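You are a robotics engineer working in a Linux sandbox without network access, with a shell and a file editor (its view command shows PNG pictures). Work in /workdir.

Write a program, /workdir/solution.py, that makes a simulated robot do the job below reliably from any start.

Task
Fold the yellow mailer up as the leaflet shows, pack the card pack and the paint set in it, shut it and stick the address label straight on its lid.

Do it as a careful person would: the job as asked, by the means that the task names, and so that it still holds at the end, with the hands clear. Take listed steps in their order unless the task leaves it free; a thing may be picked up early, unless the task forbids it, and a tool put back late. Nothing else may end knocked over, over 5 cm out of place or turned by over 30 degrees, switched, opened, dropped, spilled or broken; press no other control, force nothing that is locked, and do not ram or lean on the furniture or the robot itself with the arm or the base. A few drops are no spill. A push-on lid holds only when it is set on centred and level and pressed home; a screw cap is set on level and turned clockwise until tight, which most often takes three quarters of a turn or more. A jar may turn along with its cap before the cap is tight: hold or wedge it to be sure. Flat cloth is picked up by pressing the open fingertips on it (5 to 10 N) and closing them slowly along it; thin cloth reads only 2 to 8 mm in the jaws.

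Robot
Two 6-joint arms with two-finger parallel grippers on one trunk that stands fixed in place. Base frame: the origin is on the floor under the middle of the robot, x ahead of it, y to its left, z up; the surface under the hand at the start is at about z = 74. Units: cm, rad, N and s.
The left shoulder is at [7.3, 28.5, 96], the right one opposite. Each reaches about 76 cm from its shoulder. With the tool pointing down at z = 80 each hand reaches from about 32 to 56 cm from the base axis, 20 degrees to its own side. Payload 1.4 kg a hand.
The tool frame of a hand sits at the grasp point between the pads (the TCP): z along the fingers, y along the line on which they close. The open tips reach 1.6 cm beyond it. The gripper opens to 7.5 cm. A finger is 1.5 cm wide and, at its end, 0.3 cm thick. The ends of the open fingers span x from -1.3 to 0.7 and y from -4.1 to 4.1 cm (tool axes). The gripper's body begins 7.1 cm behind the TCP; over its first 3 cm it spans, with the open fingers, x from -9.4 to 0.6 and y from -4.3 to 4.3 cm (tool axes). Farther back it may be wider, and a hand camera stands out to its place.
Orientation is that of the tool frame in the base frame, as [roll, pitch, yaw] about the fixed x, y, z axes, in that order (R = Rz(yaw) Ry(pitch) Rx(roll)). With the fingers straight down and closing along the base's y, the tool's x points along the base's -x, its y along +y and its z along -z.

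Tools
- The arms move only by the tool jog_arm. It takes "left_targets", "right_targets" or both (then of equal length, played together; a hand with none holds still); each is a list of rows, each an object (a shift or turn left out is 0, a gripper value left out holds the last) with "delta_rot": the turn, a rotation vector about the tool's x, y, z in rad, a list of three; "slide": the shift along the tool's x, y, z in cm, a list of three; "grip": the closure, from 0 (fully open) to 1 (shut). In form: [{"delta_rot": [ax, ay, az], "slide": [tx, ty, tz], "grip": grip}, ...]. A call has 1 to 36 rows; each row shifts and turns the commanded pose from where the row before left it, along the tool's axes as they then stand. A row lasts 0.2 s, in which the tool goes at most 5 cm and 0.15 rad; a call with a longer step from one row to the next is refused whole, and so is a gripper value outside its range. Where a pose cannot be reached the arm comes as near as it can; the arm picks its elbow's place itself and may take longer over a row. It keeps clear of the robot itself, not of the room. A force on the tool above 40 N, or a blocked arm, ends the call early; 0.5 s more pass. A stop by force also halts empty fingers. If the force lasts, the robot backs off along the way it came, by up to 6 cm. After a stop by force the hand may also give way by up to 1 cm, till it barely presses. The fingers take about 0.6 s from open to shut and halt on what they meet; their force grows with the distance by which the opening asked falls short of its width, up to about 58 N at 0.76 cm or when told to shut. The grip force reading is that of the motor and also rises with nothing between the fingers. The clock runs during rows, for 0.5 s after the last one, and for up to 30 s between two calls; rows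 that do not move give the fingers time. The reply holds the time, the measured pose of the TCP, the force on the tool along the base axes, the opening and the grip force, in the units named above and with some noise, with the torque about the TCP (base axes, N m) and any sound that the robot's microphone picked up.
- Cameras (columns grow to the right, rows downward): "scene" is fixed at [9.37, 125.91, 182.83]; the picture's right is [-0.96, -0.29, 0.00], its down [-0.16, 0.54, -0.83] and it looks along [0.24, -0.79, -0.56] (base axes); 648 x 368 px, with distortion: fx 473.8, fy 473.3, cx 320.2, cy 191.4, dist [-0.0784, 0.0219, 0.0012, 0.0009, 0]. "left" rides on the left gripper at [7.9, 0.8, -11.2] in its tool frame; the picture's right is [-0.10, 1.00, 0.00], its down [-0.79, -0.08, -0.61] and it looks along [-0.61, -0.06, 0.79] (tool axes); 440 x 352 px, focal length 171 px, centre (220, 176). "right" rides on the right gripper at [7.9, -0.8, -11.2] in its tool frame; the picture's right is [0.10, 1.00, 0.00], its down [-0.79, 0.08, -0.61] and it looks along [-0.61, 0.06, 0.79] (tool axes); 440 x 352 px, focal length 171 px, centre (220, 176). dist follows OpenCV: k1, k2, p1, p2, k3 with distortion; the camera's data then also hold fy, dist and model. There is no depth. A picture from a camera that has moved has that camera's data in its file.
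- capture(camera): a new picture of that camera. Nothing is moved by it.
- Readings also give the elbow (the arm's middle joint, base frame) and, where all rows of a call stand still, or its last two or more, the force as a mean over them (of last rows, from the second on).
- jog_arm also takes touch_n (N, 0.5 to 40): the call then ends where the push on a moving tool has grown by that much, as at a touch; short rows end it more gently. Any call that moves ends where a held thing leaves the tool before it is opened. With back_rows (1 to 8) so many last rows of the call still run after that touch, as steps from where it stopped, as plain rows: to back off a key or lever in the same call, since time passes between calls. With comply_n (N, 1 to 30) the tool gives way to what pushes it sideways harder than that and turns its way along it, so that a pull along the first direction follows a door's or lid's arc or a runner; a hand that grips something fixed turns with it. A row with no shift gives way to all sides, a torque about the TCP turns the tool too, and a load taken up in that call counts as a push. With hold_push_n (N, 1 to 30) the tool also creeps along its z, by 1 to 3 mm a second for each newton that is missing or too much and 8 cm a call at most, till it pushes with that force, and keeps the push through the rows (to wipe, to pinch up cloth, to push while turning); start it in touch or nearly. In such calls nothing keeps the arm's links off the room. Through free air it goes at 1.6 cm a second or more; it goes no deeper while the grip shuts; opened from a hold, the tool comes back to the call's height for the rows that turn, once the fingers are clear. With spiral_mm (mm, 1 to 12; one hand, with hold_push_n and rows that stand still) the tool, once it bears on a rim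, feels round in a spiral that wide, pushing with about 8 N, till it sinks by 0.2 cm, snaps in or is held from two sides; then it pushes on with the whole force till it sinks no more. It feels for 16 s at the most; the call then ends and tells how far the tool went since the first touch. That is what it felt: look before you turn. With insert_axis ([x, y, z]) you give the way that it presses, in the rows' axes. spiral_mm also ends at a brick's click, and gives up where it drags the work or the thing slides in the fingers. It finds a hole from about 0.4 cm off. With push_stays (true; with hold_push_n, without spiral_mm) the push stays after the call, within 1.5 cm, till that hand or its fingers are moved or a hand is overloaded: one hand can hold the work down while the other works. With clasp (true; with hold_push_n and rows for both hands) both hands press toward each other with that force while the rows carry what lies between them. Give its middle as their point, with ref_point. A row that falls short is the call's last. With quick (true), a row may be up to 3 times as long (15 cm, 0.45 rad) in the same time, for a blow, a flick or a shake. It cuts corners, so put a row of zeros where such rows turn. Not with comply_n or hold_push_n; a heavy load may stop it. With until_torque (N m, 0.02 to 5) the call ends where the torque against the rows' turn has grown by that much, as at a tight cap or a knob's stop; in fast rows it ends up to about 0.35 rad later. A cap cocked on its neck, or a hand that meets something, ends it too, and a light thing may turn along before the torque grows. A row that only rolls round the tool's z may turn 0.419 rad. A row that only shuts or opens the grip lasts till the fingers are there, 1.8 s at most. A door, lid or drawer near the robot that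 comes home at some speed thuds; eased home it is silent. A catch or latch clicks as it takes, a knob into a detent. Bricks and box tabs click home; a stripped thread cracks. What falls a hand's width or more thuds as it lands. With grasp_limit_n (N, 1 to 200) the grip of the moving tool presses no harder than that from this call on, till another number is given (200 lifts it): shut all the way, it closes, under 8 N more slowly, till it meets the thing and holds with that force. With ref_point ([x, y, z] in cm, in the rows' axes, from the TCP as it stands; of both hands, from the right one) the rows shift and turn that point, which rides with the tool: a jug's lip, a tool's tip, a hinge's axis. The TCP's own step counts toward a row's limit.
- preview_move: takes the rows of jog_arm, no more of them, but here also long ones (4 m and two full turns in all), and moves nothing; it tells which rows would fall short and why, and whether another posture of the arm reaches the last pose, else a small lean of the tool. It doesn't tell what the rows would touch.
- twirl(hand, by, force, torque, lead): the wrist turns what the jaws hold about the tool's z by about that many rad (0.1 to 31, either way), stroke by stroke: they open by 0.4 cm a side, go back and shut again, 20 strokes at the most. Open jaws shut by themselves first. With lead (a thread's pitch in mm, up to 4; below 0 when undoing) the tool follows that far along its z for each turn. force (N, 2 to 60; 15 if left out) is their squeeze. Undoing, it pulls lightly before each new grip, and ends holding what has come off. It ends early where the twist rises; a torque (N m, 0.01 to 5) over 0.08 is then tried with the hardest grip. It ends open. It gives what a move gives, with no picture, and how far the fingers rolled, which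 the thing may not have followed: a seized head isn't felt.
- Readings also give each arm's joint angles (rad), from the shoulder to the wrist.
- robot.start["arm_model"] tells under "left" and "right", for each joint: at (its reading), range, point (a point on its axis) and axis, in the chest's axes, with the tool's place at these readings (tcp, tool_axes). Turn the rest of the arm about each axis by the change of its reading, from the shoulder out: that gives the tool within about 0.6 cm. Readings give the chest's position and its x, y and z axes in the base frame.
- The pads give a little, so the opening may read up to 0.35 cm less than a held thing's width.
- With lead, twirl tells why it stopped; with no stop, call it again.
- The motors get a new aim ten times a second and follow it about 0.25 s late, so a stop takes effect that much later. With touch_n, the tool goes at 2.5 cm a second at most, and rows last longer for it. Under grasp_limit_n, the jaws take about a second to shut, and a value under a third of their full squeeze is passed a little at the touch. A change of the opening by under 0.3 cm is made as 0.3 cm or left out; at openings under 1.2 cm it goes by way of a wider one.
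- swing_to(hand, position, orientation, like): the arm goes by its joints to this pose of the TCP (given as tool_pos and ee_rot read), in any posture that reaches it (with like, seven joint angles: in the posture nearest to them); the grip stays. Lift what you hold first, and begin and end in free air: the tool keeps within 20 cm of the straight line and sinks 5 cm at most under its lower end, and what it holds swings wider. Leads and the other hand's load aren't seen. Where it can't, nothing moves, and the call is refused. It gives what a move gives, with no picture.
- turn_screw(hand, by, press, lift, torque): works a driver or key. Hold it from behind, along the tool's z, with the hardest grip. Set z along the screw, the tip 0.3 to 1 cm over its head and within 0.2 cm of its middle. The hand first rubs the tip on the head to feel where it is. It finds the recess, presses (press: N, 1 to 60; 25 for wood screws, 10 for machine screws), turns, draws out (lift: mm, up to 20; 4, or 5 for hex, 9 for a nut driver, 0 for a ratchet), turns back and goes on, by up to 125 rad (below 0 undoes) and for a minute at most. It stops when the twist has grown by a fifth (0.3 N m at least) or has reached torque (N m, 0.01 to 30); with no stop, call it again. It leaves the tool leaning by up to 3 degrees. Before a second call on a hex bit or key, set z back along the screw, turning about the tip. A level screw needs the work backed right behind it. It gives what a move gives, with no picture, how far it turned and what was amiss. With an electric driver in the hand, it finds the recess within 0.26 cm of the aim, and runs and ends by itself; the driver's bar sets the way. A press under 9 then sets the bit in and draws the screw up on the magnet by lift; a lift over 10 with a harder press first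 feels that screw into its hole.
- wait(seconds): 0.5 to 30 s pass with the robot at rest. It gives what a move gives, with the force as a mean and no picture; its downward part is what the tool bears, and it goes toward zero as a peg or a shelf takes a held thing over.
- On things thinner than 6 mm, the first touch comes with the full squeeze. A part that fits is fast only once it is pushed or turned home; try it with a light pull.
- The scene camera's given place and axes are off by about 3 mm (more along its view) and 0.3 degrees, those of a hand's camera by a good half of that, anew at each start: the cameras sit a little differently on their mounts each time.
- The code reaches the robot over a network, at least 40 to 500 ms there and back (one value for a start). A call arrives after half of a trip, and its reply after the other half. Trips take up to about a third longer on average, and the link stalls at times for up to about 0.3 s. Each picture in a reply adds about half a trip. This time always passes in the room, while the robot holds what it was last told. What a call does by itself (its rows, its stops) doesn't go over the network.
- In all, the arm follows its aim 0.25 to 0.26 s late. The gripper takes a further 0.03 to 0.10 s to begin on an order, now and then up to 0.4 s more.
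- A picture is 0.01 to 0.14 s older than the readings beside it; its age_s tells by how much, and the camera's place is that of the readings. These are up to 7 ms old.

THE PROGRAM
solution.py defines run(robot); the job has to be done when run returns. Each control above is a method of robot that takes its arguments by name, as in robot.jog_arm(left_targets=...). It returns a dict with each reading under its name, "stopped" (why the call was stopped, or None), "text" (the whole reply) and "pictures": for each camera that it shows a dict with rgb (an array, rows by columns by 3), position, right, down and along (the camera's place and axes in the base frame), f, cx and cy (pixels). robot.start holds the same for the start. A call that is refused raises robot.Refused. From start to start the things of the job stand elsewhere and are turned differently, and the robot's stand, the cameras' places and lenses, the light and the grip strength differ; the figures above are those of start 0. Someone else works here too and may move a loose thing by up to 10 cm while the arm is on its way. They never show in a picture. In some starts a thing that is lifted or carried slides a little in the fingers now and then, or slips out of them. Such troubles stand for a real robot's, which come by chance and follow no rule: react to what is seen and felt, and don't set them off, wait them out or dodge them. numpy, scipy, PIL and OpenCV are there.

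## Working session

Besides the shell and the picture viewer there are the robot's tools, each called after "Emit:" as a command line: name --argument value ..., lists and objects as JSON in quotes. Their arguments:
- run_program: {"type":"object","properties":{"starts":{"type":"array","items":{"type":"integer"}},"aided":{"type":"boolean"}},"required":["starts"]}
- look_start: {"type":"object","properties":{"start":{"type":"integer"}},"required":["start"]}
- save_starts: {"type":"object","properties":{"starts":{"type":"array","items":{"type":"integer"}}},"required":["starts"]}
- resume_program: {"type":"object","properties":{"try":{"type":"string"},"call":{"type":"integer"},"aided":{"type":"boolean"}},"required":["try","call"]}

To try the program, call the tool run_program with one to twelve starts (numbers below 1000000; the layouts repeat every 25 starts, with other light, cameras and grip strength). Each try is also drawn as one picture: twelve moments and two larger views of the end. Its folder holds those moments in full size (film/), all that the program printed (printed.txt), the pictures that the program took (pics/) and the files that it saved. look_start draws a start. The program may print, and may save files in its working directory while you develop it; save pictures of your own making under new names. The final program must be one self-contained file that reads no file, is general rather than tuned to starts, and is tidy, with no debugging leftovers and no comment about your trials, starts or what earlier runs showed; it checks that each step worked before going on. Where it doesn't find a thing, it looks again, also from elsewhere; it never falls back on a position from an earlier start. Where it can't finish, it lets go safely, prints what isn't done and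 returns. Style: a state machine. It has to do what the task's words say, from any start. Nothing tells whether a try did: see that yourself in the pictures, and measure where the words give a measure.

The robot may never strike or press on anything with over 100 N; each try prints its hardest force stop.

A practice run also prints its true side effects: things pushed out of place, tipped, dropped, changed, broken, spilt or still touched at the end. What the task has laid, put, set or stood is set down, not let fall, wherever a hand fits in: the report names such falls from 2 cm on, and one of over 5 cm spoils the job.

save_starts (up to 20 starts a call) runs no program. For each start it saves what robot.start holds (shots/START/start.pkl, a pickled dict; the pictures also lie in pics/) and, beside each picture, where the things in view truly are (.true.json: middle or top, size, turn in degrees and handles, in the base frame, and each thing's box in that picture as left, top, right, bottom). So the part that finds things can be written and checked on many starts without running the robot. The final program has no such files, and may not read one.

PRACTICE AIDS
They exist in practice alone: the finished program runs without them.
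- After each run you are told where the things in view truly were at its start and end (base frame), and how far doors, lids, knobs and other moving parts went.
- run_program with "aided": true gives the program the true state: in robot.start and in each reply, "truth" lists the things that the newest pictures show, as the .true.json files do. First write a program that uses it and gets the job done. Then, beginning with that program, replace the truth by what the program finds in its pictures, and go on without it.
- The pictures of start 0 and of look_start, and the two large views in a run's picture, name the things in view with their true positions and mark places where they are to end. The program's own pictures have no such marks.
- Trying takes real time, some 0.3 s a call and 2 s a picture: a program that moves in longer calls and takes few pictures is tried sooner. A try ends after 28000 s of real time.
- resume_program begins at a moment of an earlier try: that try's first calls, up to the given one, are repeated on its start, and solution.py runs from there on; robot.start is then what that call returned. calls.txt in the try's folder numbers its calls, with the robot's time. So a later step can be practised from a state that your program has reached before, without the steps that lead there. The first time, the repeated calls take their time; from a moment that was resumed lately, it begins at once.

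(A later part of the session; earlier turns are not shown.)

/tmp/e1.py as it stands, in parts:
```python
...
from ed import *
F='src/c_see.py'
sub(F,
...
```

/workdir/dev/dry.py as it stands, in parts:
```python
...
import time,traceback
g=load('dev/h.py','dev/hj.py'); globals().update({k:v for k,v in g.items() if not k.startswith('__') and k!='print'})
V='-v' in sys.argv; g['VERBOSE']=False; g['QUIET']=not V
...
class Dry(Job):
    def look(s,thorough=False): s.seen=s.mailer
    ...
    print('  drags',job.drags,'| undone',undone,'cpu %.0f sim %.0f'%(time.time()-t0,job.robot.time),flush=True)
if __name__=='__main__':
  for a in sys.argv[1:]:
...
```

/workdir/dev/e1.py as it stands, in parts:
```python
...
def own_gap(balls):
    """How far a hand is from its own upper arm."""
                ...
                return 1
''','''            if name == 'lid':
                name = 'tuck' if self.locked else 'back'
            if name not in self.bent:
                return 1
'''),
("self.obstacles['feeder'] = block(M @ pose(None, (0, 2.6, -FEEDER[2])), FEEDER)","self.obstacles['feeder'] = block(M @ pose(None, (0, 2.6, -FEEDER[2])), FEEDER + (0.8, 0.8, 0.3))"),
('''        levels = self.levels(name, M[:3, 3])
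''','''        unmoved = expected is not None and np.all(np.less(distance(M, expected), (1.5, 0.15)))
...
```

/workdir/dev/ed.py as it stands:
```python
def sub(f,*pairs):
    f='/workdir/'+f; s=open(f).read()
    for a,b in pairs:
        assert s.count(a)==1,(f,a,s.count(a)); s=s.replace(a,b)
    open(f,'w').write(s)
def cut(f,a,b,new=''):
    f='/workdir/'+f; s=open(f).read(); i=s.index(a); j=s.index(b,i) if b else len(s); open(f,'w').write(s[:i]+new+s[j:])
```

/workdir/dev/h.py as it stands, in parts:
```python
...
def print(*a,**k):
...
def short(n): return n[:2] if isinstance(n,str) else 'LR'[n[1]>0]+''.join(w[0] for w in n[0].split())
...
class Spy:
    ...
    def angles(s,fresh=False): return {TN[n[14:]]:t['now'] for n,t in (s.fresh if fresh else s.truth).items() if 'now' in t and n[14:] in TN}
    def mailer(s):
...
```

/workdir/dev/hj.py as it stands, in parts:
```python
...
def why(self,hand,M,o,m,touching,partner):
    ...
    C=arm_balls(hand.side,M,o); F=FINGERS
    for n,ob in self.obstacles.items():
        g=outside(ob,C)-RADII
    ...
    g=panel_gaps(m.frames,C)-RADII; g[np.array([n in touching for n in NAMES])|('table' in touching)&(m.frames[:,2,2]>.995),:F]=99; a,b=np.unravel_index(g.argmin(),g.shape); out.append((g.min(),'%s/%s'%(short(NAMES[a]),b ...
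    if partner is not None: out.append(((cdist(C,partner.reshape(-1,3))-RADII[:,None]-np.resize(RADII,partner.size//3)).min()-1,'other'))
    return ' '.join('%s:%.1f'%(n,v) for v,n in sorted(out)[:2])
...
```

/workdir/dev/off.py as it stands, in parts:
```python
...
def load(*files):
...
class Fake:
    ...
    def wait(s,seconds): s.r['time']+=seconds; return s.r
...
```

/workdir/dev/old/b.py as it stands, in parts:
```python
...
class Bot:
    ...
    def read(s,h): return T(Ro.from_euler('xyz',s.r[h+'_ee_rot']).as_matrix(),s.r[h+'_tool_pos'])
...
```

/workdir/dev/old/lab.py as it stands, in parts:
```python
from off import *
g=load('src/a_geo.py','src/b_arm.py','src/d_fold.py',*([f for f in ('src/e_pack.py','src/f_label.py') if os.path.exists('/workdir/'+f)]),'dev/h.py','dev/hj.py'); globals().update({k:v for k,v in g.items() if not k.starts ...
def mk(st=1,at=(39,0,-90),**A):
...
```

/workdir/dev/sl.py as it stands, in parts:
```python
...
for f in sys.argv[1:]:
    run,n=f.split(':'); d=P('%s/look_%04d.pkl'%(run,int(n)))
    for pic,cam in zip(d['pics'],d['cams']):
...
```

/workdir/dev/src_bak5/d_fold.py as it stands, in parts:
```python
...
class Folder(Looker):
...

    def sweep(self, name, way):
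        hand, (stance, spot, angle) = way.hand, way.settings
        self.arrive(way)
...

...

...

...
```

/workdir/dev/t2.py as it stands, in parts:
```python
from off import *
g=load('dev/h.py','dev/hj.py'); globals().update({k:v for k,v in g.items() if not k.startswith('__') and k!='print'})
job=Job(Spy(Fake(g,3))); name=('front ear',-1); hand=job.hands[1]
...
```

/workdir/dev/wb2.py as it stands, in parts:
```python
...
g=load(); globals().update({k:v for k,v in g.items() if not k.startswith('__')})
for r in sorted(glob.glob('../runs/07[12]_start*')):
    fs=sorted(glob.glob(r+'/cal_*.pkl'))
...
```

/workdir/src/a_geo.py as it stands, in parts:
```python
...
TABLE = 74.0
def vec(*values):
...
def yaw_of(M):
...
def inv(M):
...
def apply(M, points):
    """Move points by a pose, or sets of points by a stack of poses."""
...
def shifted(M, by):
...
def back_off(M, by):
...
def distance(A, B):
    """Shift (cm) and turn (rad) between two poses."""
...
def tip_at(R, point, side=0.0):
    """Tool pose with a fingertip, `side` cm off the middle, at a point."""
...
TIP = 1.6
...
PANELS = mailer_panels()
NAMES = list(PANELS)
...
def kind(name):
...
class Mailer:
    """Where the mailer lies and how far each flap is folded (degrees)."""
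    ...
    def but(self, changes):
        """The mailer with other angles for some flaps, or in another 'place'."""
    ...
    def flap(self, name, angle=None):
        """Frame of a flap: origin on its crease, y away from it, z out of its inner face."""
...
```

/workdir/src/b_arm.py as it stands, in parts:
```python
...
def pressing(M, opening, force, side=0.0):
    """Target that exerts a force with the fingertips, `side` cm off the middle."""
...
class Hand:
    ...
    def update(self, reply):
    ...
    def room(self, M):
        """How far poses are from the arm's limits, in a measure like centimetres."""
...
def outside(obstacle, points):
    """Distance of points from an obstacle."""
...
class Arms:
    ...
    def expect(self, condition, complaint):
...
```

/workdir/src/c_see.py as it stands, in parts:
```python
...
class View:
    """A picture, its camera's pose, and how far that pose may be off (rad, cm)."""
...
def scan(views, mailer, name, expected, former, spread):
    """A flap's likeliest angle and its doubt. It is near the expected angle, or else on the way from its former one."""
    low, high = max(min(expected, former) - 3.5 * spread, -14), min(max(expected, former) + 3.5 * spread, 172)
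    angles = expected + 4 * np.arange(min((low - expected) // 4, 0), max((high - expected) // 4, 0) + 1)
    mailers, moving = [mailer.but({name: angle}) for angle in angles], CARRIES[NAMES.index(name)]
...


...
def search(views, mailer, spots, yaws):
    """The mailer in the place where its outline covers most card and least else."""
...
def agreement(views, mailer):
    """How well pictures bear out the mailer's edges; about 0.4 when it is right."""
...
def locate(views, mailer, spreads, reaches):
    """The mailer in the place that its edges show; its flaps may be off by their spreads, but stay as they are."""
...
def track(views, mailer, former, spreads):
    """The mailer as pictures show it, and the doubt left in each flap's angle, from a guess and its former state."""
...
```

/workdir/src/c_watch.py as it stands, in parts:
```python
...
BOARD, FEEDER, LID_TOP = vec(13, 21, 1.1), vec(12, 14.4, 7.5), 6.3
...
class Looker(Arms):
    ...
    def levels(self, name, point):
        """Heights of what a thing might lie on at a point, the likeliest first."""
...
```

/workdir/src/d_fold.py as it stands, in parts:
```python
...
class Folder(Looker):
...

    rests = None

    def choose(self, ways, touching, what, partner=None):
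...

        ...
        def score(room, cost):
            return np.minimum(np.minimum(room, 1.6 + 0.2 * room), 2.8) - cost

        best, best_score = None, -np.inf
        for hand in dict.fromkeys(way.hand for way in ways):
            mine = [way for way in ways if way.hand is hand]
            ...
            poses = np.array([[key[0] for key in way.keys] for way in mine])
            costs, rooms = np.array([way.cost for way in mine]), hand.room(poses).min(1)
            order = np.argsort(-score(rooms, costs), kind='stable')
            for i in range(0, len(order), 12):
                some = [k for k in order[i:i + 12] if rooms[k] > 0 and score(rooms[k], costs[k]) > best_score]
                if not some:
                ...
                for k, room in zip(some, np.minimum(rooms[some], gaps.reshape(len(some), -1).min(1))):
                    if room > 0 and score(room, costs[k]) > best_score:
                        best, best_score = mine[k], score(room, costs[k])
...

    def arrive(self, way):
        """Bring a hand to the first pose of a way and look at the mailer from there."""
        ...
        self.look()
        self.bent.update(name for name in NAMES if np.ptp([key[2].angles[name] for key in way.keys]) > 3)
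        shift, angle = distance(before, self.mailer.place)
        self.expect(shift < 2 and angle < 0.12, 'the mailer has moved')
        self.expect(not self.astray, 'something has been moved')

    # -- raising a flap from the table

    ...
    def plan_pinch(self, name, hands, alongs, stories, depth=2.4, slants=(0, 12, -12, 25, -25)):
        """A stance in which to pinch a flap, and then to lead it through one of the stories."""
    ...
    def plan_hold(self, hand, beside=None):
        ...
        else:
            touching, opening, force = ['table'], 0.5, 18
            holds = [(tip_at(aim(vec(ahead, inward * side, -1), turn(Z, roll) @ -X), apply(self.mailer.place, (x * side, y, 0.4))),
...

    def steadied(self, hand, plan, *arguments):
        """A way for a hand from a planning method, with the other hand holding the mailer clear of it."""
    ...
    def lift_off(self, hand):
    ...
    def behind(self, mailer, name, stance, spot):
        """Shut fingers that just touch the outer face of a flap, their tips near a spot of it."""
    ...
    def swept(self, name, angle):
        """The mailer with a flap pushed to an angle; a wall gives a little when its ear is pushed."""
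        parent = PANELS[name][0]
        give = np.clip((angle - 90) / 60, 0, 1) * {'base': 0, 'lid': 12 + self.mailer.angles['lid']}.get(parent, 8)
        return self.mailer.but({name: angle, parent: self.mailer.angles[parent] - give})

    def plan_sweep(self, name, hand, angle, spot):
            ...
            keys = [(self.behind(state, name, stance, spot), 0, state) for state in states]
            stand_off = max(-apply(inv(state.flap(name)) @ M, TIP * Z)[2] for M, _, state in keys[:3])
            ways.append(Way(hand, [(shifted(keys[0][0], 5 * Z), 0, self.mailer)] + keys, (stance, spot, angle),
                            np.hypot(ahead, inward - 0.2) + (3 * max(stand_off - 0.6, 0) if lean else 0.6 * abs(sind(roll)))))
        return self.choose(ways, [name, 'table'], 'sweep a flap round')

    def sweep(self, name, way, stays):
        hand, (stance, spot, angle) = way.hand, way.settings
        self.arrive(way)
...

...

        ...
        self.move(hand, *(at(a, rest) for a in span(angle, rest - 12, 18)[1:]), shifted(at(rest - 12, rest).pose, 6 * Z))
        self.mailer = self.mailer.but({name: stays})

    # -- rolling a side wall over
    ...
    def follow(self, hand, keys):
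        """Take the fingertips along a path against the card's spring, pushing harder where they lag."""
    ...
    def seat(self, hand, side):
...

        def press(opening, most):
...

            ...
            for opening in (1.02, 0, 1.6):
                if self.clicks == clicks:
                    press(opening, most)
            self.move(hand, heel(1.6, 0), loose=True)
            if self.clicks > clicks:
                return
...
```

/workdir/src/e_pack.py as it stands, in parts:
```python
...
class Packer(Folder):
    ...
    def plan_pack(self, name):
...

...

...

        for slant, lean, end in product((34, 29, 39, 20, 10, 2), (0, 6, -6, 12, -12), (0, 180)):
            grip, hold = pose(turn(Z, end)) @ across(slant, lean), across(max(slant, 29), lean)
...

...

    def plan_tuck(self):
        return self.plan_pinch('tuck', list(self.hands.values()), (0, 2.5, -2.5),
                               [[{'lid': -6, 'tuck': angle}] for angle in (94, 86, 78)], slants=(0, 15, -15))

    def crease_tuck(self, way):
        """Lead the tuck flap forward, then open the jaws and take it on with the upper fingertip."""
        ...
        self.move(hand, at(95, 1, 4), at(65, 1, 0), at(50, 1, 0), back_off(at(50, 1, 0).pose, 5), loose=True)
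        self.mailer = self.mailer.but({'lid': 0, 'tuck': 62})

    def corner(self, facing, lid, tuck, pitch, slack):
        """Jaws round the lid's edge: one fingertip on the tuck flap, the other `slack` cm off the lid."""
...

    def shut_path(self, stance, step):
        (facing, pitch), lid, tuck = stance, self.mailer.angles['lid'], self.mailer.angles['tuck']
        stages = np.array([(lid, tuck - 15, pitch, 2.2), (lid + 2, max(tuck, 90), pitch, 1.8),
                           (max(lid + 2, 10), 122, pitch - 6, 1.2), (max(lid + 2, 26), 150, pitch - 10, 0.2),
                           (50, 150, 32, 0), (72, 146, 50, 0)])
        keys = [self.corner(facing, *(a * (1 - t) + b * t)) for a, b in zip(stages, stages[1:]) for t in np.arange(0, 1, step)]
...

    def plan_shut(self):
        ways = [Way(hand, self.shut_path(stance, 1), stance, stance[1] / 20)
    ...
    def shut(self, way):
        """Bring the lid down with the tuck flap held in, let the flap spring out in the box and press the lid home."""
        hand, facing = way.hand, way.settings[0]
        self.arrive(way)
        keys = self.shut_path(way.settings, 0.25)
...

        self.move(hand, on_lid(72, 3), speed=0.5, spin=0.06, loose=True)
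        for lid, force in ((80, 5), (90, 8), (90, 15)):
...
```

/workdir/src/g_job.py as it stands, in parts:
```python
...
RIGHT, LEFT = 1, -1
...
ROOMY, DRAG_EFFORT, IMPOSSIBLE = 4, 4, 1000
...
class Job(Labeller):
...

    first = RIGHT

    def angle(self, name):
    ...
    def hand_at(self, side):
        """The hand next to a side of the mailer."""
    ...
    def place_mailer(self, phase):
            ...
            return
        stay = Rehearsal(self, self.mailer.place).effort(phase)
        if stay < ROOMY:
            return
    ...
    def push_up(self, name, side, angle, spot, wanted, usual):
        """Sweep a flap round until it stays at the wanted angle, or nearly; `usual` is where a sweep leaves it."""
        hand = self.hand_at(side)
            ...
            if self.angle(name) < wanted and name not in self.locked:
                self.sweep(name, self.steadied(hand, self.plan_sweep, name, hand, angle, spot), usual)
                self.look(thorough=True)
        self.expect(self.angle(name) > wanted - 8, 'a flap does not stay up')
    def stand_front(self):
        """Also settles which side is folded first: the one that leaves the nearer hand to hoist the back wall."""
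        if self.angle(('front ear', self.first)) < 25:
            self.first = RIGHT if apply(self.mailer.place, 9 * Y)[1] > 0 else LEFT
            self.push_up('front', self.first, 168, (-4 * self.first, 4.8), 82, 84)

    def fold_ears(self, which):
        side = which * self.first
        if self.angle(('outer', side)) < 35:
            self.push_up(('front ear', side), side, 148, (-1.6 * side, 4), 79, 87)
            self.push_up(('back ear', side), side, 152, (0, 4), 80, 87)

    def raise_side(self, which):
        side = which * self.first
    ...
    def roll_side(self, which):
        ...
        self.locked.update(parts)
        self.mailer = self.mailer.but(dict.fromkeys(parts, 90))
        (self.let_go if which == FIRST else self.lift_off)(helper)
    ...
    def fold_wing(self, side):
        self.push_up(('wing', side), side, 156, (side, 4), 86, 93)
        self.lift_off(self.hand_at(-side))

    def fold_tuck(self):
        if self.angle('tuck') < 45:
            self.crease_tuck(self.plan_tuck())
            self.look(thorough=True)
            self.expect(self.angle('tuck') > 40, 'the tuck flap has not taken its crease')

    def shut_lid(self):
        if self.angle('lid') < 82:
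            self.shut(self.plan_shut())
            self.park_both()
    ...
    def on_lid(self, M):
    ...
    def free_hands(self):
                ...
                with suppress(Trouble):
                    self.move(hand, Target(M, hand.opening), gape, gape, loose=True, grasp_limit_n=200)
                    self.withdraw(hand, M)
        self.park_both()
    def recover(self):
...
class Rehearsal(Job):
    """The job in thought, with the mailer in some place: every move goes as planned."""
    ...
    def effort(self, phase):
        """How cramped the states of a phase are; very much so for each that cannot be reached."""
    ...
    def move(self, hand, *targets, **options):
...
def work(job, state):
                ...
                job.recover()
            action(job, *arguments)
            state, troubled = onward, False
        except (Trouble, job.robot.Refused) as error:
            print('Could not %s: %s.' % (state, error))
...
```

```bash
cd /workdir/dev; python3 - <<'E'
s=open('e1.py').read()
s=s.replace("""'''            if name == 'lid':
                name = 'tuck' if self.locked else 'back'
            if name not in self.bent:
                return 1
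'''""","""'''            if {'lid': 'tuck' if self.locked else 'back'}.get(name, name) not in self.bent:
                return 1
'''""")
i=s.index("('''        levels = self.levels(name, M[:3, 3])")
s=s[:i]+"""('''        return [TABLE + FEEDER[2]] if name == 'label' else [TABLE + BOARD[2], TABLE]
''','''        if name == 'label':
            return [TABLE + FEEDER[2]]
        on_board = 'board' in self.obstacles and outside(self.obstacles['board'], vec(*point[:2], TABLE + 0.5)) < 0
        return [TABLE + BOARD[2]] + [TABLE] * (not on_board)
'''),
('''        if fit < 0.15:
            spots = guess.place[:2, 3] + list(product((-7, 0, 7), repeat=2))
            moved = search(self.views, guess, spots, yaw_of(guess.place) + vec(-30, -15, 0, 15, 30))
            again = track(self.views, moved, former, spreads)
            if agreement(self.views, again[0]) > max(fit + 0.1, 0.1):
                (mailer, doubts), fit = again, 0.1
''','''        if fit < 0.15:
            spots = guess.place[:2, 3] + list(product((-7, 0, 7), repeat=2))
            moved = search(self.views, guess, spots, yaw_of(guess.place) + vec(-30, -15, 0, 15, 30))
            again = track(self.views, moved, former, spreads)
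            if agreement(self.views, again[0]) > max(fit + 0.1, 0.1):
                (mailer, doubts), fit = again, 0.1
'''),
)
"""
open('e1.py','w').write(s)
E
python3 e1.py; cat > e2.py <<'E'
from ed import *
sub('src/c_see.py',
("    low, high = max(min(expected, former) - 3.5 * spread, -14), min(max(expected, former) + 3.5 * spread, 172)\n",
 "    low = max(min(expected, former) - 3.5 * spread, -60 if kind(name) == 'front ear' else -14)\n    high = min(max(expected, former) + 3.5 * spread, 172)\n"))
sub('src/d_fold.py',
('''    rests = None
''','''    rests = None    # where the creases would spring back to while a flap is held
    setbacks = 0    # how often the present state has failed; it makes a choice less strict and less fixed
'''),
("            return np.minimum(np.minimum(room, 1.6 + 0.2 * room), 2.8) - cost\n\n        best, best_score = None, -np.inf\n",
 "            return np.minimum(np.minimum(room, 1.6 + 0.2 * room), 2.8) - cost - 2 * (room < 0)\n\n        best, best_score, least = None, -np.inf, -0.25 * self.setbacks\n"),
("            costs, rooms = np.array([way.cost for way in mine]), hand.room(poses).min(1)\n",
 "            costs = np.array([way.cost for way in mine]) + self.random.uniform(0, 0.3 * self.setbacks, len(mine))\n            rooms = hand.room(poses).min(1)\n"),
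("if rooms[k] > 0 and score","if rooms[k] > least and score"),
("if room > 0 and score","if room > least and score"),
('''        self.bent.update(name for name in NAMES if np.ptp([key[2].angles[name] for key in way.keys]) > 3)
        shift, angle = distance(before, self.mailer.place)
        self.expect(shift < 2 and angle < 0.12, 'the mailer has moved')
        self.expect(not self.astray, 'something has been moved')
''','''        shift, angle = distance(before, self.mailer.place)
        self.expect(shift < 2 and angle < 0.12, 'the mailer has moved')
        self.expect(not self.astray, 'something has been moved')
        self.bent.update(name for name in NAMES if np.ptp([key[2].angles[name] for key in way.keys]) > 3)
'''),
("touching, opening, force = ['table'], 0.5, 18","touching, opening, force = ['table'], 0, 16"),
("loose=True, grasp_limit_n=200)\n        hand.busy = True","loose=True, grasp_limit_n=12)\n        hand.busy = True"),
('''        """The mailer with a flap pushed to an angle; a wall gives a little when its ear is pushed."""
        parent = PANELS[name][0]
''','''        """The mailer with a flap pushed to an angle; a wall gives a little when its ear is pushed."""
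        parent = PANELS[name][0]
'''),
('''            stand_off = max(-apply(inv(state.flap(name)) @ M, TIP * Z)[2] for M, _, state in keys[:3])
''','''            halfway = [self.swept(name, a) for a in (40, 70, 95) if lean]
            stand_off = max((-apply(inv(state.flap(name)) @ self.behind(state, name, stance, spot), TIP * Z)[2]
                             for state in halfway), default=0)
'''),
("(3 * max(stand_off - 0.6, 0) if lean else","(6 * max(stand_off - 0.4, 0) if lean else"),
('''    def sweep(self, name, way, stays):
''','''    def sweep(self, name, way):
'''),
('''        self.mailer = self.mailer.but({name: stays})
''',''),
('''                if self.clicks == clicks:
                    press(opening, most)
''','''                if self.clicks == clicks:
                    press(opening, most)
                    self.expect(hand.opening > 0.5, 'the side wall is not between the fingers')
'''),
)
sub('src/e_pack.py',
("product((34, 29, 39, 20, 10, 2), (0, 6","product((34, 29, 39, 20, 10, 2, -6), (0, 6"),
('''    def plan_tuck(self):
        return self.plan_pinch('tuck', list(self.hands.values()), (0, 2.5, -2.5),
                               [[{'lid': -6, 'tuck': angle}] for angle in (94, 86, 78)], slants=(0, 15, -15))
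''','''    def plan_tuck(self, hands):
        stories = [[{'lid': -6, 'tuck': angle}] for angle in (94, 86, 78)]
        return self.plan_pinch('tuck', hands, (0, 2.5, -2.5), stories, slants=(0, 15, -15))
'''),
("self.mailer.but({'lid': 0, 'tuck': 62})","self.mailer.but({'lid': 2, 'tuck': 56})"),
('''(max(lid + 2, 26), 150, pitch - 10, 0.2),
                           (50, 150, 32, 0), (72, 146, 50, 0)])''','''(max(lid + 2, 26), 138, pitch - 10, 0.2),
                           (max(lid + 2, 50), 138, 32, 0), (72, 136, 50, 0)])'''),
("self.move(hand, on_lid(72, 3), speed","self.move(hand, on_lid(76, 4), speed"),
)
sub('src/g_job.py',
("    first = RIGHT\n","    first = None    # the side that is folded first\n"),
("        stay = Rehearsal(self, self.mailer.place).effort(phase)\n","        stay = Rehearsal(self, self.mailer.place).effort(phase) + ROOMY * max(self.setbacks - 1, 0)\n"),
('''        """Sweep a flap round until it stays at the wanted angle, or nearly; `usual` is where a sweep leaves it."""''',
 '''        """Sweep a flap round until it stays at the wanted angle, or nearly; `usual` is how a sweep leaves the flaps."""'''),
('''hand, angle, spot), usual)
''','''hand, angle, spot))
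                self.bent.update(usual)
                self.mailer = self.mailer.but(usual)
'''),
('''        if self.angle(('front ear', self.first)) < 25:
            self.first = RIGHT if apply(self.mailer.place, 9 * Y)[1] > 0 else LEFT
            self.push_up('front', self.first, 168, (-4 * self.first, 4.8), 82, 84)
''','''        if self.first is None:
            side = RIGHT if apply(self.mailer.place, 9 * Y)[1] > 0 else LEFT
            self.push_up('front', side, 162, (-4 * side, 4.8), 81, {'front': 83, ('front ear', RIGHT): -8, ('front ear', LEFT): -8})
            self.first = side
'''),
('''        side = which * self.first
        if self.angle(('outer', side)) < 35:
            self.push_up(('front ear', side), side, 148, (-1.6 * side, 4), 79, 87)
            self.push_up(('back ear', side), side, 152, (0, 4), 80, 87)
''','''        side = which * self.first
        front, back = ('front ear', side), ('back ear', side)
        if self.angle(('outer', side)) < 35:
            self.push_up(front, side, 148, (-1.6 * side, 4), 79, {front: 87})
            self.push_up(back, side, 152, (0, 4), 80, {back: 87})
'''),
("self.mailer.but(dict.fromkeys(parts, 90))","self.mailer.but({**dict.fromkeys(parts, 90), 'lid': 0})"),
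('''        self.push_up(('wing', side), side, 156, (side, 4), 86, 93)
        self.lift_off(self.hand_at(-side))

    def fold_tuck(self):
        if self.angle('tuck') < 45:
            self.crease_tuck(self.plan_tuck())
            self.look(thorough=True)
            self.expect(self.angle('tuck') > 40, 'the tuck flap has not taken its crease')

    def shut_lid(self):
        if self.angle('lid') < 82:
''','''        if self.angle('lid') < 45:
            self.lift_off(self.hand_at(side))
            self.push_up(('wing', side), side, 156, (side, 4), 86, {('wing', side): 93})

    def fold_tuck(self):
        if self.angle('tuck') < 45:
            hand = self.plan_tuck(list(self.hands.values())).hand
            self.lift_off(hand)
            self.crease_tuck(self.steadied(hand, self.plan_tuck, [hand]))
            self.look(thorough=True)
            self.expect(self.angle('tuck') > 40, 'the tuck flap has not taken its crease')

    def shut_lid(self):
        for hand in self.hands.values():
            self.lift_off(hand)
        if self.angle('lid') < 82:
'''),
('''            action(job, *arguments)
            state, troubled = onward, False
''','''            action(job, *arguments)
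            failures[state], state, troubled = 0, onward, False
'''),
)
E
python3 e2.py; grep -n "def work" -A 20 ../src/g_job.py
```

```text
414:def work(job, state):
415-    """Run the machine from a state on. Gives the state that it had to give up in, if any."""
416-    failures, troubled = Counter(), False
417-    while state:
418-        (action, *arguments), onward, back = STATES[state]
419-        try:
420-            if troubled:
421-                job.recover()
422-            action(job, *arguments)
423-            failures[state], state, troubled = 0, onward, False
424-        except (Trouble, job.robot.Refused) as error:
425-            print('Could not %s: %s.' % (state, error))
426-            failures[state] += 1
427-            if failures[state] >= TRIES:
428-                return state
429-            state, troubled = back, True
430-    return None
431-
432-
433-def run(robot):
434-    job, order = Job(robot), list(STATES)
```

```bash
cd /workdir; W=150 dev/part 072_start14 "CK.*shut the lid" 1 | tail -17; echo; W=150 dev/part 072_start55 "CK.*shut the lid" 1 | tail -12; for r in runs/07[0-2]*; do awk '/CK.*shut the lid/{f=1;next} /^== CK|^Could/{if(f)printf "%s %s | ", substr(FILENAME,6,11), substr($0,1,32); f=0} f&&/SOUND/{printf "%s ", $0}' $r/out.txt 2>/dev/null; done | fold -w 200
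```

```text
#600 r [-0.2 2.9 15.3] F1,-1,4 o4.69 tu=122 
#601 r [-0.4 2.8 14.5] F0,-0,4 o3.66 tu=134 li=9 
#602 r [-0.3 3.2 13.7] F-1,2,2 o2.36 tu=151 stopped in row 2 (right hand): the held thing left the tool; the commanded 
#603 r [-0.5 2.5 13.4] F2,-2,3 o2.36 li=13 b -0.2 -0.3 -0.1 0° 
#604 r [-0.3 -0.3 11 ] F-4,5,4 o2.40 tu=153 li=41 b -0.2 -0.4 -0.1 -1° 
#605 r [0 -0.7 10.5] F1,0,2 o2.36 li=44 b 0.1 -0.8 -0.1 -1° stopped in row 4 (right hand): the held thing left the tool; the commanded 
#606 r [0.2 -0.8 10.3] F-3,2,2 o2.12 tu=157 li=46 b 0.1 -0.9 -0.1 -1° 
#607 r [0.1 -1.7 9.1] F-2,1,4 o2.47 tu=153 li=57 b 0.1 -0.8 -0.1 -1° 
#608 r [0 -2.1 7.8] F0,-0,4 o2.48 li=68 b 0.1 -0.8 -0.1 -1° 
#609 r [0.1 -4 8.4] F1,-2,3 o5.98 tu=103 b 0.1 -0.9 -0.1 -1° 
#610 r [-0 -4.5 6.8] F2,-1,3 o5.98 li=85 tu=94 b 0.1 -0.9 -0.1 -1° 
#611 r [-0.1 -4.5 6.1] F1,1,10 o5.98 li=91 b 0.1 -1.0 -0.1 -1° 
#612 r [-0.2 -4.5 6.1] F2,-1,16 o5.98 b 0.1 -1.0 -0.1 -1° 
#614 r [0.3 -4.9 13.8] F-2,1,-1 o5.98 li=74 tu=101 b 0.1 -1.0 -0.1 -1° 
#615 r [21.2 -11 19.3] F-0,4,1 o0.00 b 0.1 -1.0 -0.1 -1° 
 LOOK #617 fit 0.72 off 0.22 0.01 0.6° | li=74 tu=101 Rw=92 | ERR tu 90>90(101) 
Could not shut the lid: the lid does not stay shut.

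#713 r [-0.2 0.5 11.8] F-3,3,5 o2.33 tu=151 li=35 
#714 r [-0.1 -1.2 9.8] F-3,2,4 o2.35 li=56 
#715 r [-0.1 -1.7 8.6] F-1,4,2 o2.33 li=65 
#716 r [-0 -1.9 7.5] F-1,1,3 o2.46 tu=149 li=73 
#717 r [-0.1 -3.5 9 ] F3,-1,2 o5.98 tu=104 li=66 
#718 r [-0.2 -4.1 7.2] F-0,1,3 o5.98 li=82 tu=96 
#719 r [-0.2 -4.2 6.3] F1,-0,8 o5.98 li=91 tu=90 
#720 r [-0.2 -4.1 6.4] F-1,1,16 o5.98 
#722 r [0.1 -4.5 14.4] F1,-2,0 o5.98 
#723 r [21 -15.8 19.4] F0,3,1 o0.00 
 LOOK #725 fit 0.66 off 0.10 -0.03 0.9° | tu=89 Rw=95 | ERR  
== CK 725 stick the label on t=1260 Ri=93 Rr=86 fr=89 Rfe=90 Ro=90 Lfe=90 Rbe=90 Lo=90 Lr=74 Li=105 ba=91 Rw=95 Lbe=90 Lw=92 li=91 tu=89
070_start0/ Could not shut the lid: the lid  | 070_start0/ Could not shut the lid: the lid  | 070_start0/ == CK 713 stick the label on t=1 | 070_start11 == CK 761 stick the label on t=1 | 070_start15 
== CK 682 stick the label on t=1 | 070_start2/ Could not shut the lid: the lid  | 070_start2/ == CK 970 stick the label on t=1 | 071_start4/ == CK 1363 stick the label on t= | 071_start7/ == CK 740 st
ick the label on t=1 | 072_start14 Could not shut the lid: the lid  | 072_start55 == CK 725 stick the label on t=1 | 072_start59 Could not shut the lid: the mail | 072_start60 Could not shut the lid: 
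the mail | 072_start66 Could not shut the lid: the mail | 072_start66 == CK 773 stick the label on t=1 | 072_start67 Could not shut the lid: the mail | 
```

```bash
cd /workdir/dev; cat > e3.py <<'E'
from ed import *
sub('src/g_job.py',
('''                job.recover()
            action(job, *arguments)
''','''                job.recover()
            job.setbacks = max(failures.values(), default=0)
            action(job, *arguments)
'''))
cut('src/e_pack.py',"    def shut_path(self, stance, step):","    def plan_shut",'''    def over_lid(self, facing, lid, force):
        """Open jaws, the hinder fingertip pressing on the lid."""
        R = self.mailer.place[:3, :3] @ aim(-Z, facing * X)
        touch = apply(self.mailer.flap('lid', lid), (0, 7.4, -CARD / 2))
        return pressing(tip_at(R, touch, -facing * 3), 6, -force * Z, -facing * 3)

    def shut_path(self, stance, step):
        """How the lid is brought down until the tuck flap is behind the front wall, unless it is there."""
        (facing, pitch), lid, tuck = stance, self.mailer.angles['lid'], self.mailer.angles['tuck']
        if lid > 66:
            M = self.over_lid(facing, lid - 8, 0).pose
            return [(shifted(M, 4 * Z), 6, self.mailer), (M, 6, self.mailer)]
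        stages = np.array([(lid, tuck - 15, pitch, 2.2), (lid + 2, max(tuck, 90), pitch, 1.8),
                           (max(lid + 2, 10), 122, pitch - 6, 1.2), (max(lid + 2, 26), 138, pitch - 10, 0.2),
                           (max(lid + 2, 50), 138, 32, 0), (72, 136, 50, 0)])
        keys = [self.corner(facing, *(a * (1 - t) + b * t)) for a, b in zip(stages, stages[1:]) for t in np.arange(0, 1, step)]
        return [(back_off(keys[0][0], 3), keys[0][1], self.mailer)] + keys + [self.corner(facing, *stages[-1])]

''')
cut('src/e_pack.py',"        hand, facing = way.hand, way.settings[0]\n",None,'''        hand, press = way.hand, partial(self.over_lid, way.settings[0])
        self.arrive(way)
        self.follow(hand, self.shut_path(way.settings, 0.25))
        self.move(hand, press(76, 4), speed=0.5, spin=0.06, loose=True)
        self.move(hand, press(82, 5), press(90, 8), press(90, 15), speed=0.7)
        self.wait(1)
        self.move(hand, press(90, 0), shifted(press(90, 0).pose, 8 * Z))
        self.mailer = self.mailer.but({'lid': 90, 'tuck': 90})
''')
E
python3 e3.py; cat > lowfit.py <<'E'
from off import *
import glob,re
g=load('dev/h.py'); globals().update({k:v for k,v in g.items() if not k.startswith('__') and k!='print'})
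def views_of(d):
    vs=[View(p,c,db) for p,c,db in zip(d['pics'],d['cams'],d['doubts'])]
    for v,dk,cl in zip(vs,d['dark'],d['clear']): v.dark,v.clear=dk.astype(np.float32),cl.astype(np.float32)
    return vs
if __name__=='__main__':
  tot=0
  for r in sorted(glob.glob('../runs/'+sys.argv[1]+'_start*')):
    L=re.findall(r'LOOK #(\d+) \d+s cpu\S+ fit (\S+) (\S+)',open(r+'/out.txt').read()); tot+=len(L); k=0
    for n,f,nx in L:
        if float(f)>=0.15 or k>5: continue
        d=pickle.load(open(r+'/look_%04d.pkl'%int(n),'rb'))
        if d['tilt']>8: continue
        k+=1
        T=Mailer(*d['true']); guess=Mailer(*d['prior']); former=Mailer(guess.place,d['former']); sp=d['spreads']
        def err(m): return '%.1fcm '%distance(m.place,T.place)[0]+' '.join('%s%.0f(%.0f)'%(short(x),m.angles[x],T.angles[x]) for x in d['known'] if abs(m.angles[x]-T.angles[x])>9 and sp[NAMES.index(x)]>1)
        vs=views_of(d); got=Mailer(*d['got']); m2,_=track(vs,got,former,np.where(sp>3,30,sp)); a2=agreement(vs,m2)
        vs=views_of(d); t=locate(vs,T,np.full(len(NAMES),1.),(8,5,4))
        print(r[8:],n,'fit',f,nx,'|',err(got),'| wide %.2f'%a2,err(m2),'| true %.2f'%agreement(vs,t),flush=True)
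  print(tot)
E
timeout 550 python3 lowfit.py 072 | cut -c1-190
```

```text
072_start14 439 fit 0.11 0.10 | 0.1cm  | wide 0.11 0.1cm  | true 0.21
072_start14 444 fit 0.08 0.07 | 0.1cm  | wide 0.08 0.1cm  | true 0.16
072_start14 551 fit -0.02 -0.04 | 0.1cm  | wide -0.01 0.1cm  | true 0.27
072_start14 556 fit 0.11 0.20 | 0.3cm  | wide 0.12 0.4cm  | true -0.15
072_start14 566 fit -0.02 0.03 | 0.7cm  | wide -0.03 0.3cm li15(-1) | true 0.20
072_start55 483 fit 0.08 0.04 | 0.1cm  | wide 0.08 0.1cm  | true -0.15
072_start55 491 fit 0.04 -0.00 | 0.2cm Rfe83(94) | wide 0.00 0.2cm Rfe82(94) | true 0.14
072_start55 493 fit 0.09 0.08 | 0.3cm  | wide 0.08 0.3cm  | true 0.10
072_start55 523 fit 0.13 0.19 | 0.2cm Ri10(21) | wide 0.13 0.2cm Ri10(21) | true 0.19
072_start55 526 fit 0.09 0.14 | 0.3cm Ri10(21) | wide 0.06 0.3cm Ri11(21) | true 0.17
072_start55 563 fit 0.14 0.18 | 0.2cm  | wide 0.11 0.3cm  | true 0.36
072_start59 273 fit 0.12 0.15 | 0.2cm Lfe87(-35) | wide 0.19 0.2cm Rbe82(58) | true 0.27
072_start59 351 fit 0.13 0.11 | 0.1cm Lfe168(-33) | wide 0.13 0.1cm Lfe170(-33) | true 0.24
072_start59 492 fit -0.08 -0.05 | 0.3cm  | wide -0.08 0.3cm  | true 0.03
072_start59 523 fit -0.09 -0.14 | 0.1cm Rfe-3(-31) | wide 0.08 0.1cm  | true 0.30
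072_start59 528 fit 0.01 0.03 | 0.1cm  | wide 0.06 0.2cm Rbe82(58) | true 0.25
072_start59 557 fit 0.14 0.14 | 0.2cm  | wide 0.13 0.2cm  | true 0.27
072_start60 786 fit -0.19 -0.32 | 2.2cm  | wide 0.31 0.1cm li46(5) Lw107(94) tu149(57) | true 0.22
072_start62 553 fit 0.10 0.25 | 0.3cm  | wide 0.21 0.3cm  | true 0.29
072_start62 675 fit 0.13 0.11 | 0.5cm  | wide 0.14 0.5cm  | true -0.02
072_start62 678 fit 0.00 -0.03 | 0.3cm  | wide 0.01 0.3cm  | true 0.38
072_start63 448 fit 0.11 0.14 | 0.3cm Li1(15) | wide 0.13 0.4cm Li1(15) | true 0.28
072_start66 680 fit -0.11 -0.11 | 0.2cm Rw-15(1) li9(-0) | wide -0.16 0.2cm Rw-14(1) li10(-0) | true 0.12
072_start66 695 fit -0.23 0.04 | 0.1cm  | wide -0.28 1.1cm li11(-1) | true 0.07
072_start66 711 fit -0.16 -0.15 | 0.1cm  | wide -0.16 0.1cm  | true 0.16
072_start66 716 fit 0.08 0.10 | 0.9cm  | wide 0.08 1.0cm Rw107(96) | true -0.23
072_start66 734 fit -0.17 -0.17 | 2.8cm li4(29) tu65(15) | wide 0.03 0.6cm Rw86(96) Lw75(96) li64(29) tu64(15) | true 0.39
072_start66 771 fit 0.05 0.06 | 0.3cm li90(54) tu87(13) | wide 0.07 0.3cm Rw76(96) Lw75(96) li90(54) tu87(13) | true 0.31
072_start67 402 fit 0.11 0.11 | 0.4cm  | wide 0.29 0.3cm  | true 0.31
072_start67 697 fit -0.09 -0.08 | 0.2cm  | wide -0.07 0.2cm  | true 0.14
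072_start67 717 fit -0.01 0.06 | 0.3cm  | wide -0.03 0.3cm Rw110(95) | true 0.13
072_start67 734 fit -0.34 -0.28 | 12.1cm li0(27) tu62(11) | wide -0.34 4.2cm Rw110(95) li0(27) tu62(11) | true 0.32
072_start67 739 fit -0.49 0.39 | 0.3cm tu62(11) | wide 0.41 0.3cm tu62(11) | true 0.43
072_start67 741 fit -0.23 0.49 | 0.2cm  | wide 0.49 0.2cm  | true 0.49
072_start68 441 fit 0.13 0.10 | 0.2cm  | wide 0.12 0.2cm  | true -0.14
072_start68 443 fit 0.10 0.11 | 0.2cm  | wide 0.12 0.2cm  | true 0.01
072_start68 484 fit 0.08 0.14 | 0.3cm Ri7(21) | wide 0.08 0.3cm Ri7(21) | true 0.20
072_start70 244 fit 0.12 0.11 | 0.4cm Li20(36) | wide 0.21 0.3cm Lbe36(72) Li59(36) | true 0.03
072_start70 457 fit 0.03 0.01 | 0.1cm  | wide 0.02 0.1cm  | true 0.23
072_start70 460 fit -0.01 0.01 | 0.3cm  | wide 0.01 0.4cm  | true 0.25
072_start70 478 fit 0.10 0.12 | 0.2cm  | wide 0.20 0.2cm  | true 0.25
072_start70 493 fit 0.10 0.11 | 0.2cm  | wide 0.12 0.2cm  | true 0.34
072_start70 498 fit 0.08 0.28 | 0.3cm  | wide 0.30 0.3cm  | true 0.05
976
```

```bash
cd /workdir/dev; python3 - <<'E'
from ed import *
sub('dev/hj.py',("    if partner is not None: out.append(","    out.append((own_gap(C),'own'))\n    if partner is not None: out.append("))
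E
(timeout 560 python3 dry.py 0 2 4 6 8 10 12 14 16 18 20 22 24 > d1.txt 2>&1 &  timeout 560 python3 dry.py 1 3 5 7 9 11 13 15 17 19 21 23 > d2.txt 2>&1; wait); cat d1.txt d2.txt | cut -c1-200 | awk '/^start/{printf "%s ", $0; next} {print}' | cut -c1-230
```

```text
start 0 45.9 -10.2 -168 [29.0, 79.0] Could not fold the tuck flap: no room to pinch a flap.
Could not fold the tuck flap: no room to pinch a flap.
Could not fold the tuck flap: no room to pinch a flap.
Could not fold the tuck flap: no room to pinch a flap.
Could not fold the tuck flap: no room to pinch a flap.
  drags ['39.0 -11.0 -75 fr', '39.0 -2.0 -90 fr Ri Li Rbe Lbe', '39.0 -2.0 -90 fr Ri Li Rbe Lbe'] | undone fold the tuck flap cpu 45 sim 721
start 2 48.1 -11.2 -112 [29.0, 81.0] Could not fold the tuck flap: no room to pinch a flap.
Could not fold the tuck flap: no room to pinch a flap.
Could not fold the tuck flap: no room to pinch a flap.
Could not fold the tuck flap: no room to pinch a flap.
Could not fold the tuck flap: no room to pinch a flap.
  drags ['38.0 -8.0 -75 fr', '39.0 0.0 -90 fr Ri Li Rbe Lbe', '39.0 0.0 -90 fr Ri Li Rbe Lbe'] | undone fold the tuck flap cpu 48 sim 718
start 4 36.9 -1.1 -111 [23.0, 70.0] Could not fold the tuck flap: no room to pinch a flap.
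Could not fold the tuck flap: no room to pinch a flap.
Could not fold the tuck flap: no room to pinch a flap.
Could not fold the tuck flap: no room to pinch a flap.
Could not fold the tuck flap: no room to pinch a flap.
  drags ['39.0 3.0 -90 fr Ri Li Rbe Lbe', '39.0 0.0 -90 fr Ri Li Rbe Lbe', '39.0 0.0 -90 fr Ri Li Rbe Lbe'] | undone fold the tuck flap cpu 53 sim 750
start 6 39.2 -15.2 -58 [24.0, 81.0] Could not fold the tuck flap: no room to pinch a flap.
Could not fold the tuck flap: no room to pinch a flap.
Could not fold the tuck flap: no room to pinch a flap.
Could not fold the tuck flap: no room to pinch a flap.
Could not fold the tuck flap: no room to pinch a flap.
  drags ['41.0 -6.0 -90 fr Ri Li Rbe Lbe', '39.0 0.0 -90 fr Ri Li Rbe Lbe', '39.0 0.0 -90 fr Ri Li Rbe Lbe'] | undone fold the tuck flap cpu 58 sim 725
start 8 39.2 3.2 -128 [19.0, 70.0] Could not fold the tuck flap: no room to pinch a flap.
Could not fold the tuck flap: no room to pinch a flap.
Could not fold the tuck flap: no room to pinch a flap.
Could not fold the tuck flap: no room to pinch a flap.
Could not fold the tuck flap: no room to pinch a flap.
  drags ['41.0 3.0 -90 fr Ri Li Rbe Lbe', '39.0 0.0 -90 fr Ri Li Rbe Lbe', '39.0 0.0 -90 fr Ri Li Rbe Lbe'] | undone fold the tuck flap cpu 52 sim 753
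start 10 41.2 -6.3 -79 [24.0, 70.0] Could not fold the tuck flap: no room to pinch a flap.
Could not fold the tuck flap: no room to pinch a flap.
Could not fold the tuck flap: no room to pinch a flap.
Could not fold the tuck flap: no room to pinch a flap.
Could not fold the tuck flap: no room to pinch a flap.
  drags ['40.0 -12.0 -75 fr', '39.0 0.0 -90 fr Ri Li Rbe Lbe', '39.0 0.0 -90 fr Ri Li Rbe Lbe'] | undone fold the tuck flap cpu 55 sim 712
start 12 39.2 -0.8 43 [24.0, 72.0] Could not fold the tuck flap: no room to pinch a flap.
Could not fold the tuck flap: no room to pinch a flap.
Could not fold the tuck flap: no room to pinch a flap.
Could not fold the tuck flap: no room to pinch a flap.
Could not fold the tuck flap: no room to pinch a flap.
  drags ['43.0 -1.0 -35 fr', '39.0 3.0 -115 fr', '41.0 2.0 -90 fr Ri Li Rbe Lbe', '39.0 0.0 -90 fr Ri Li Rbe Lbe', '39.0 0.0 -90 fr Ri Li Rbe Lbe'] | undone fold the tuck flap cpu 59 sim 803
start 14 48.9 -10.4 -113 [28.0, 75.0] Could not fold the tuck flap: no room to pinch a flap.
Could not fold the tuck flap: no room to pinch a flap.
Could not fold the tuck flap: no room to pinch a flap.
Could not fold the tuck flap: no room to pinch a flap.
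Could not fold the tuck flap: no room to pinch a flap.
  drags ['39.0 -10.0 -85 fr', '39.0 -1.0 -90 fr Ri Li Rbe Lbe', '39.0 -1.0 -90 fr Ri Li Rbe Lbe'] | undone fold the tuck flap cpu 42 sim 730
start 16 45.8 -15.0 -119 [23.0, 69.0] Could not fold the tuck flap: no room to pinch a flap.
Could not fold the tuck flap: no room to pinch a flap.
Could not fold the tuck flap: no room to pinch a flap.
Could not fold the tuck flap: no room to pinch a flap.
Could not fold the tuck flap: no room to pinch a flap.
  drags ['39.0 -14.0 -85 fr', '39.0 -1.0 -90 fr Ri Li Rbe Lbe', '39.0 -1.0 -90 fr Ri Li Rbe Lbe'] | undone fold the tuck flap cpu 42 sim 731
start 18 34.6 -13.4 -104 [18.0, 66.0] Could not fold the tuck flap: no room to pinch a flap.
Could not fold the tuck flap: no room to pinch a flap.
Could not fold the tuck flap: no room to pinch a flap.
Could not fold the tuck flap: no room to pinch a flap.
Could not fold the tuck flap: no room to pinch a flap.
  drags ['36.0 -12.0 -90 Li', '39.0 0.0 -90 fr Ri Li Rbe Lbe', '39.0 0.0 -90 fr Ri Li Rbe Lbe'] | undone fold the tuck flap cpu 43 sim 715
start 20 43.2 -6.2 -119 [24.0, 76.0] Could not fold the tuck flap: no room to pinch a flap.
Could not fold the tuck flap: no room to pinch a flap.
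Could not fold the tuck flap: no room to pinch a flap.
Could not fold the tuck flap: no room to pinch a flap.
Could not fold the tuck flap: no room to pinch a flap.
  drags ['41.0 -7.0 -75 fr', '39.0 -7.0 -90 fr Ri Li Rbe Lbe', '39.0 0.0 -90 fr Ri Li Rbe Lbe', '39.0 0.0 -90 fr Ri Li Rbe Lbe'] | undone fold the tuck flap cpu 50 sim 745
start 1 36.7 1.4 -88 [23.0, 71.0] Could not fold the tuck flap: no room to pinch a flap.
Could not fold the tuck flap: no room to pinch a flap.
Could not fold the tuck flap: no room to pinch a flap.
Could not fold the tuck flap: no room to pinch a flap.
Could not fold the tuck flap: no room to pinch a flap.
  drags ['39.0 0.0 -90 fr Ri Li Rbe Lbe', '39.0 0.0 -90 fr Ri Li Rbe Lbe'] | undone fold the tuck flap cpu 53 sim 709
start 3 36.5 -7.1 -32 [20.0, 67.0] Could not fold the tuck flap: no room to pinch a flap.
Could not fold the tuck flap: no room to pinch a flap.
Could not fold the tuck flap: no room to pinch a flap.
Could not fold the tuck flap: no room to pinch a flap.
Could not fold the tuck flap: no room to pinch a flap.
  drags ['37.0 -4.0 -100 Rbe', '41.0 0.0 -90 fr Ri Li Rbe Lbe', '39.0 0.0 -90 fr Ri Li Rbe Lbe', '39.0 0.0 -90 fr Ri Li Rbe Lbe'] | undone fold the tuck flap cpu 54 sim 734
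start 5 43.7 -10.3 -114 [28.0, 77.0] Could not fold the tuck flap: no room to pinch a flap.
Could not fold the tuck flap: no room to pinch a flap.
Could not fold the tuck flap: no room to pinch a flap.
Could not fold the tuck flap: no room to pinch a flap.
Could not fold the tuck flap: no room to pinch a flap.
  drags ['39.0 -12.0 -80 fr', '39.0 -1.0 -90 fr Ri Li Rbe Lbe', '39.0 -1.0 -90 fr Ri Li Rbe Lbe'] | undone fold the tuck flap cpu 50 sim 704
start 7 40.0 -17.0 -70 [29.0, 77.0] Could not fold the tuck flap: no room to pinch a flap.
Could not fold the tuck flap: no room to pinch a flap.
Could not fold the tuck flap: no room to pinch a flap.
Could not fold the tuck flap: no room to pinch a flap.
Could not fold the tuck flap: no room to pinch a flap.
  drags ['41.0 -9.0 -90 fr Ri Li Rbe Lbe', '39.0 -1.0 -90 fr Ri Li Rbe Lbe', '39.0 -1.0 -90 fr Ri Li Rbe Lbe'] | undone fold the tuck flap cpu 52 sim 728
start 9 40.5 -1.9 -127 [24.0, 72.0] Could not fold the tuck flap: no room to pinch a flap.
Could not fold the tuck flap: no room to pinch a flap.
Could not fold the tuck flap: no room to pinch a flap.
Could not fold the tuck flap: no room to pinch a flap.
Could not fold the tuck flap: no room to pinch a flap.
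  drags ['40.0 -3.0 -90 fr Ri Li Rbe Lbe', '39.0 0.0 -90 fr Ri Li Rbe Lbe', '39.0 0.0 -90 fr Ri Li Rbe Lbe'] | undone fold the tuck flap cpu 53 sim 744
start 11 46.0 -7.9 -119 [28.0, 68.0] Could not fold the tuck flap: no room to pinch a flap.
Could not fold the tuck flap: no room to pinch a flap.
Could not fold the tuck flap: no room to pinch a flap.
Could not fold the tuck flap: no room to pinch a flap.
Could not fold the tuck flap: no room to pinch a flap.
  drags ['38.0 -7.0 -80 fr', '39.0 0.0 -90 fr Ri Li Rbe Lbe', '39.0 0.0 -90 fr Ri Li Rbe Lbe'] | undone fold the tuck flap cpu 45 sim 731
start 13 36.6 -8.9 -57 [19.0, 66.0] Could not fold the tuck flap: no room to pinch a flap.
Could not fold the tuck flap: no room to pinch a flap.
Could not fold the tuck flap: no room to pinch a flap.
Could not fold the tuck flap: no room to pinch a flap.
Could not fold the tuck flap: no room to pinch a flap.
  drags ['36.0 -11.0 -80 fr', '39.0 0.0 -90 fr Ri Li Rbe Lbe', '39.0 0.0 -90 fr Ri Li Rbe Lbe'] | undone fold the tuck flap cpu 58 sim 738
start 15 34.0 -2.0 -80 [19.0, 65.0] Could not fold the tuck flap: no room to pinch a flap.
Could not fold the tuck flap: no room to pinch a flap.
Could not fold the tuck flap: no room to pinch a flap.
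Could not fold the tuck flap: no room to pinch a flap.
Could not fold the tuck flap: no room to pinch a flap.
  drags ['35.0 0.0 -80 fr Ri Li Rbe Lbe', '39.0 -3.0 -90 fr Ri Li Rbe Lbe', '39.0 0.0 -90 fr Ri Li Rbe Lbe', '39.0 0.0 -90 fr Ri Li Rbe Lbe'] | undone fold the tuck flap cpu 61 sim 752
start 17 39.6 10.6 -81 [23.0, 72.0] Could not fold the tuck flap: no room to pinch a flap.
Could not fold the tuck flap: no room to pinch a flap.
Could not fold the tuck flap: no room to pinch a flap.
Could not fold the tuck flap: no room to pinch a flap.
Could not fold the tuck flap: no room to pinch a flap.
  drags ['39.0 3.0 -100 fr', '39.0 0.0 -90 fr Ri Li Rbe Lbe', '39.0 0.0 -90 fr Ri Li Rbe Lbe'] | undone fold the tuck flap cpu 49 sim 729
start 19 33.5 1.6 -88 [19.0, 62.0] Could not fold the tuck flap: no room to pinch a flap.
Could not fold the tuck flap: no room to pinch a flap.
Could not fold the tuck flap: no room to pinch a flap.
Could not fold the tuck flap: no room to pinch a flap.
Could not fold the tuck flap: no room to pinch a flap.
  drags ['40.0 1.0 -90 Ri', '39.0 0.0 -90 fr Ri Li Rbe Lbe', '39.0 0.0 -90 fr Ri Li Rbe Lbe'] | undone fold the tuck flap cpu 34 sim 688
start 21 44.4 3.1 -106 [28.0, 76.0] Could not fold the tuck flap: no room to pinch a flap.
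Could not fold the tuck flap: no room to pinch a flap.
Could not fold the tuck flap: no room to pinch a flap.
Could not fold the tuck flap: no room to pinch a flap.
Could not fold the tuck flap: no room to pinch a flap.
  drags ['37.0 7.0 -90 fr', '39.0 0.0 -90 fr Ri Li Rbe Lbe', '39.0 0.0 -90 fr Ri Li Rbe Lbe'] | undone fold the tuck flap cpu 43 sim 752
```

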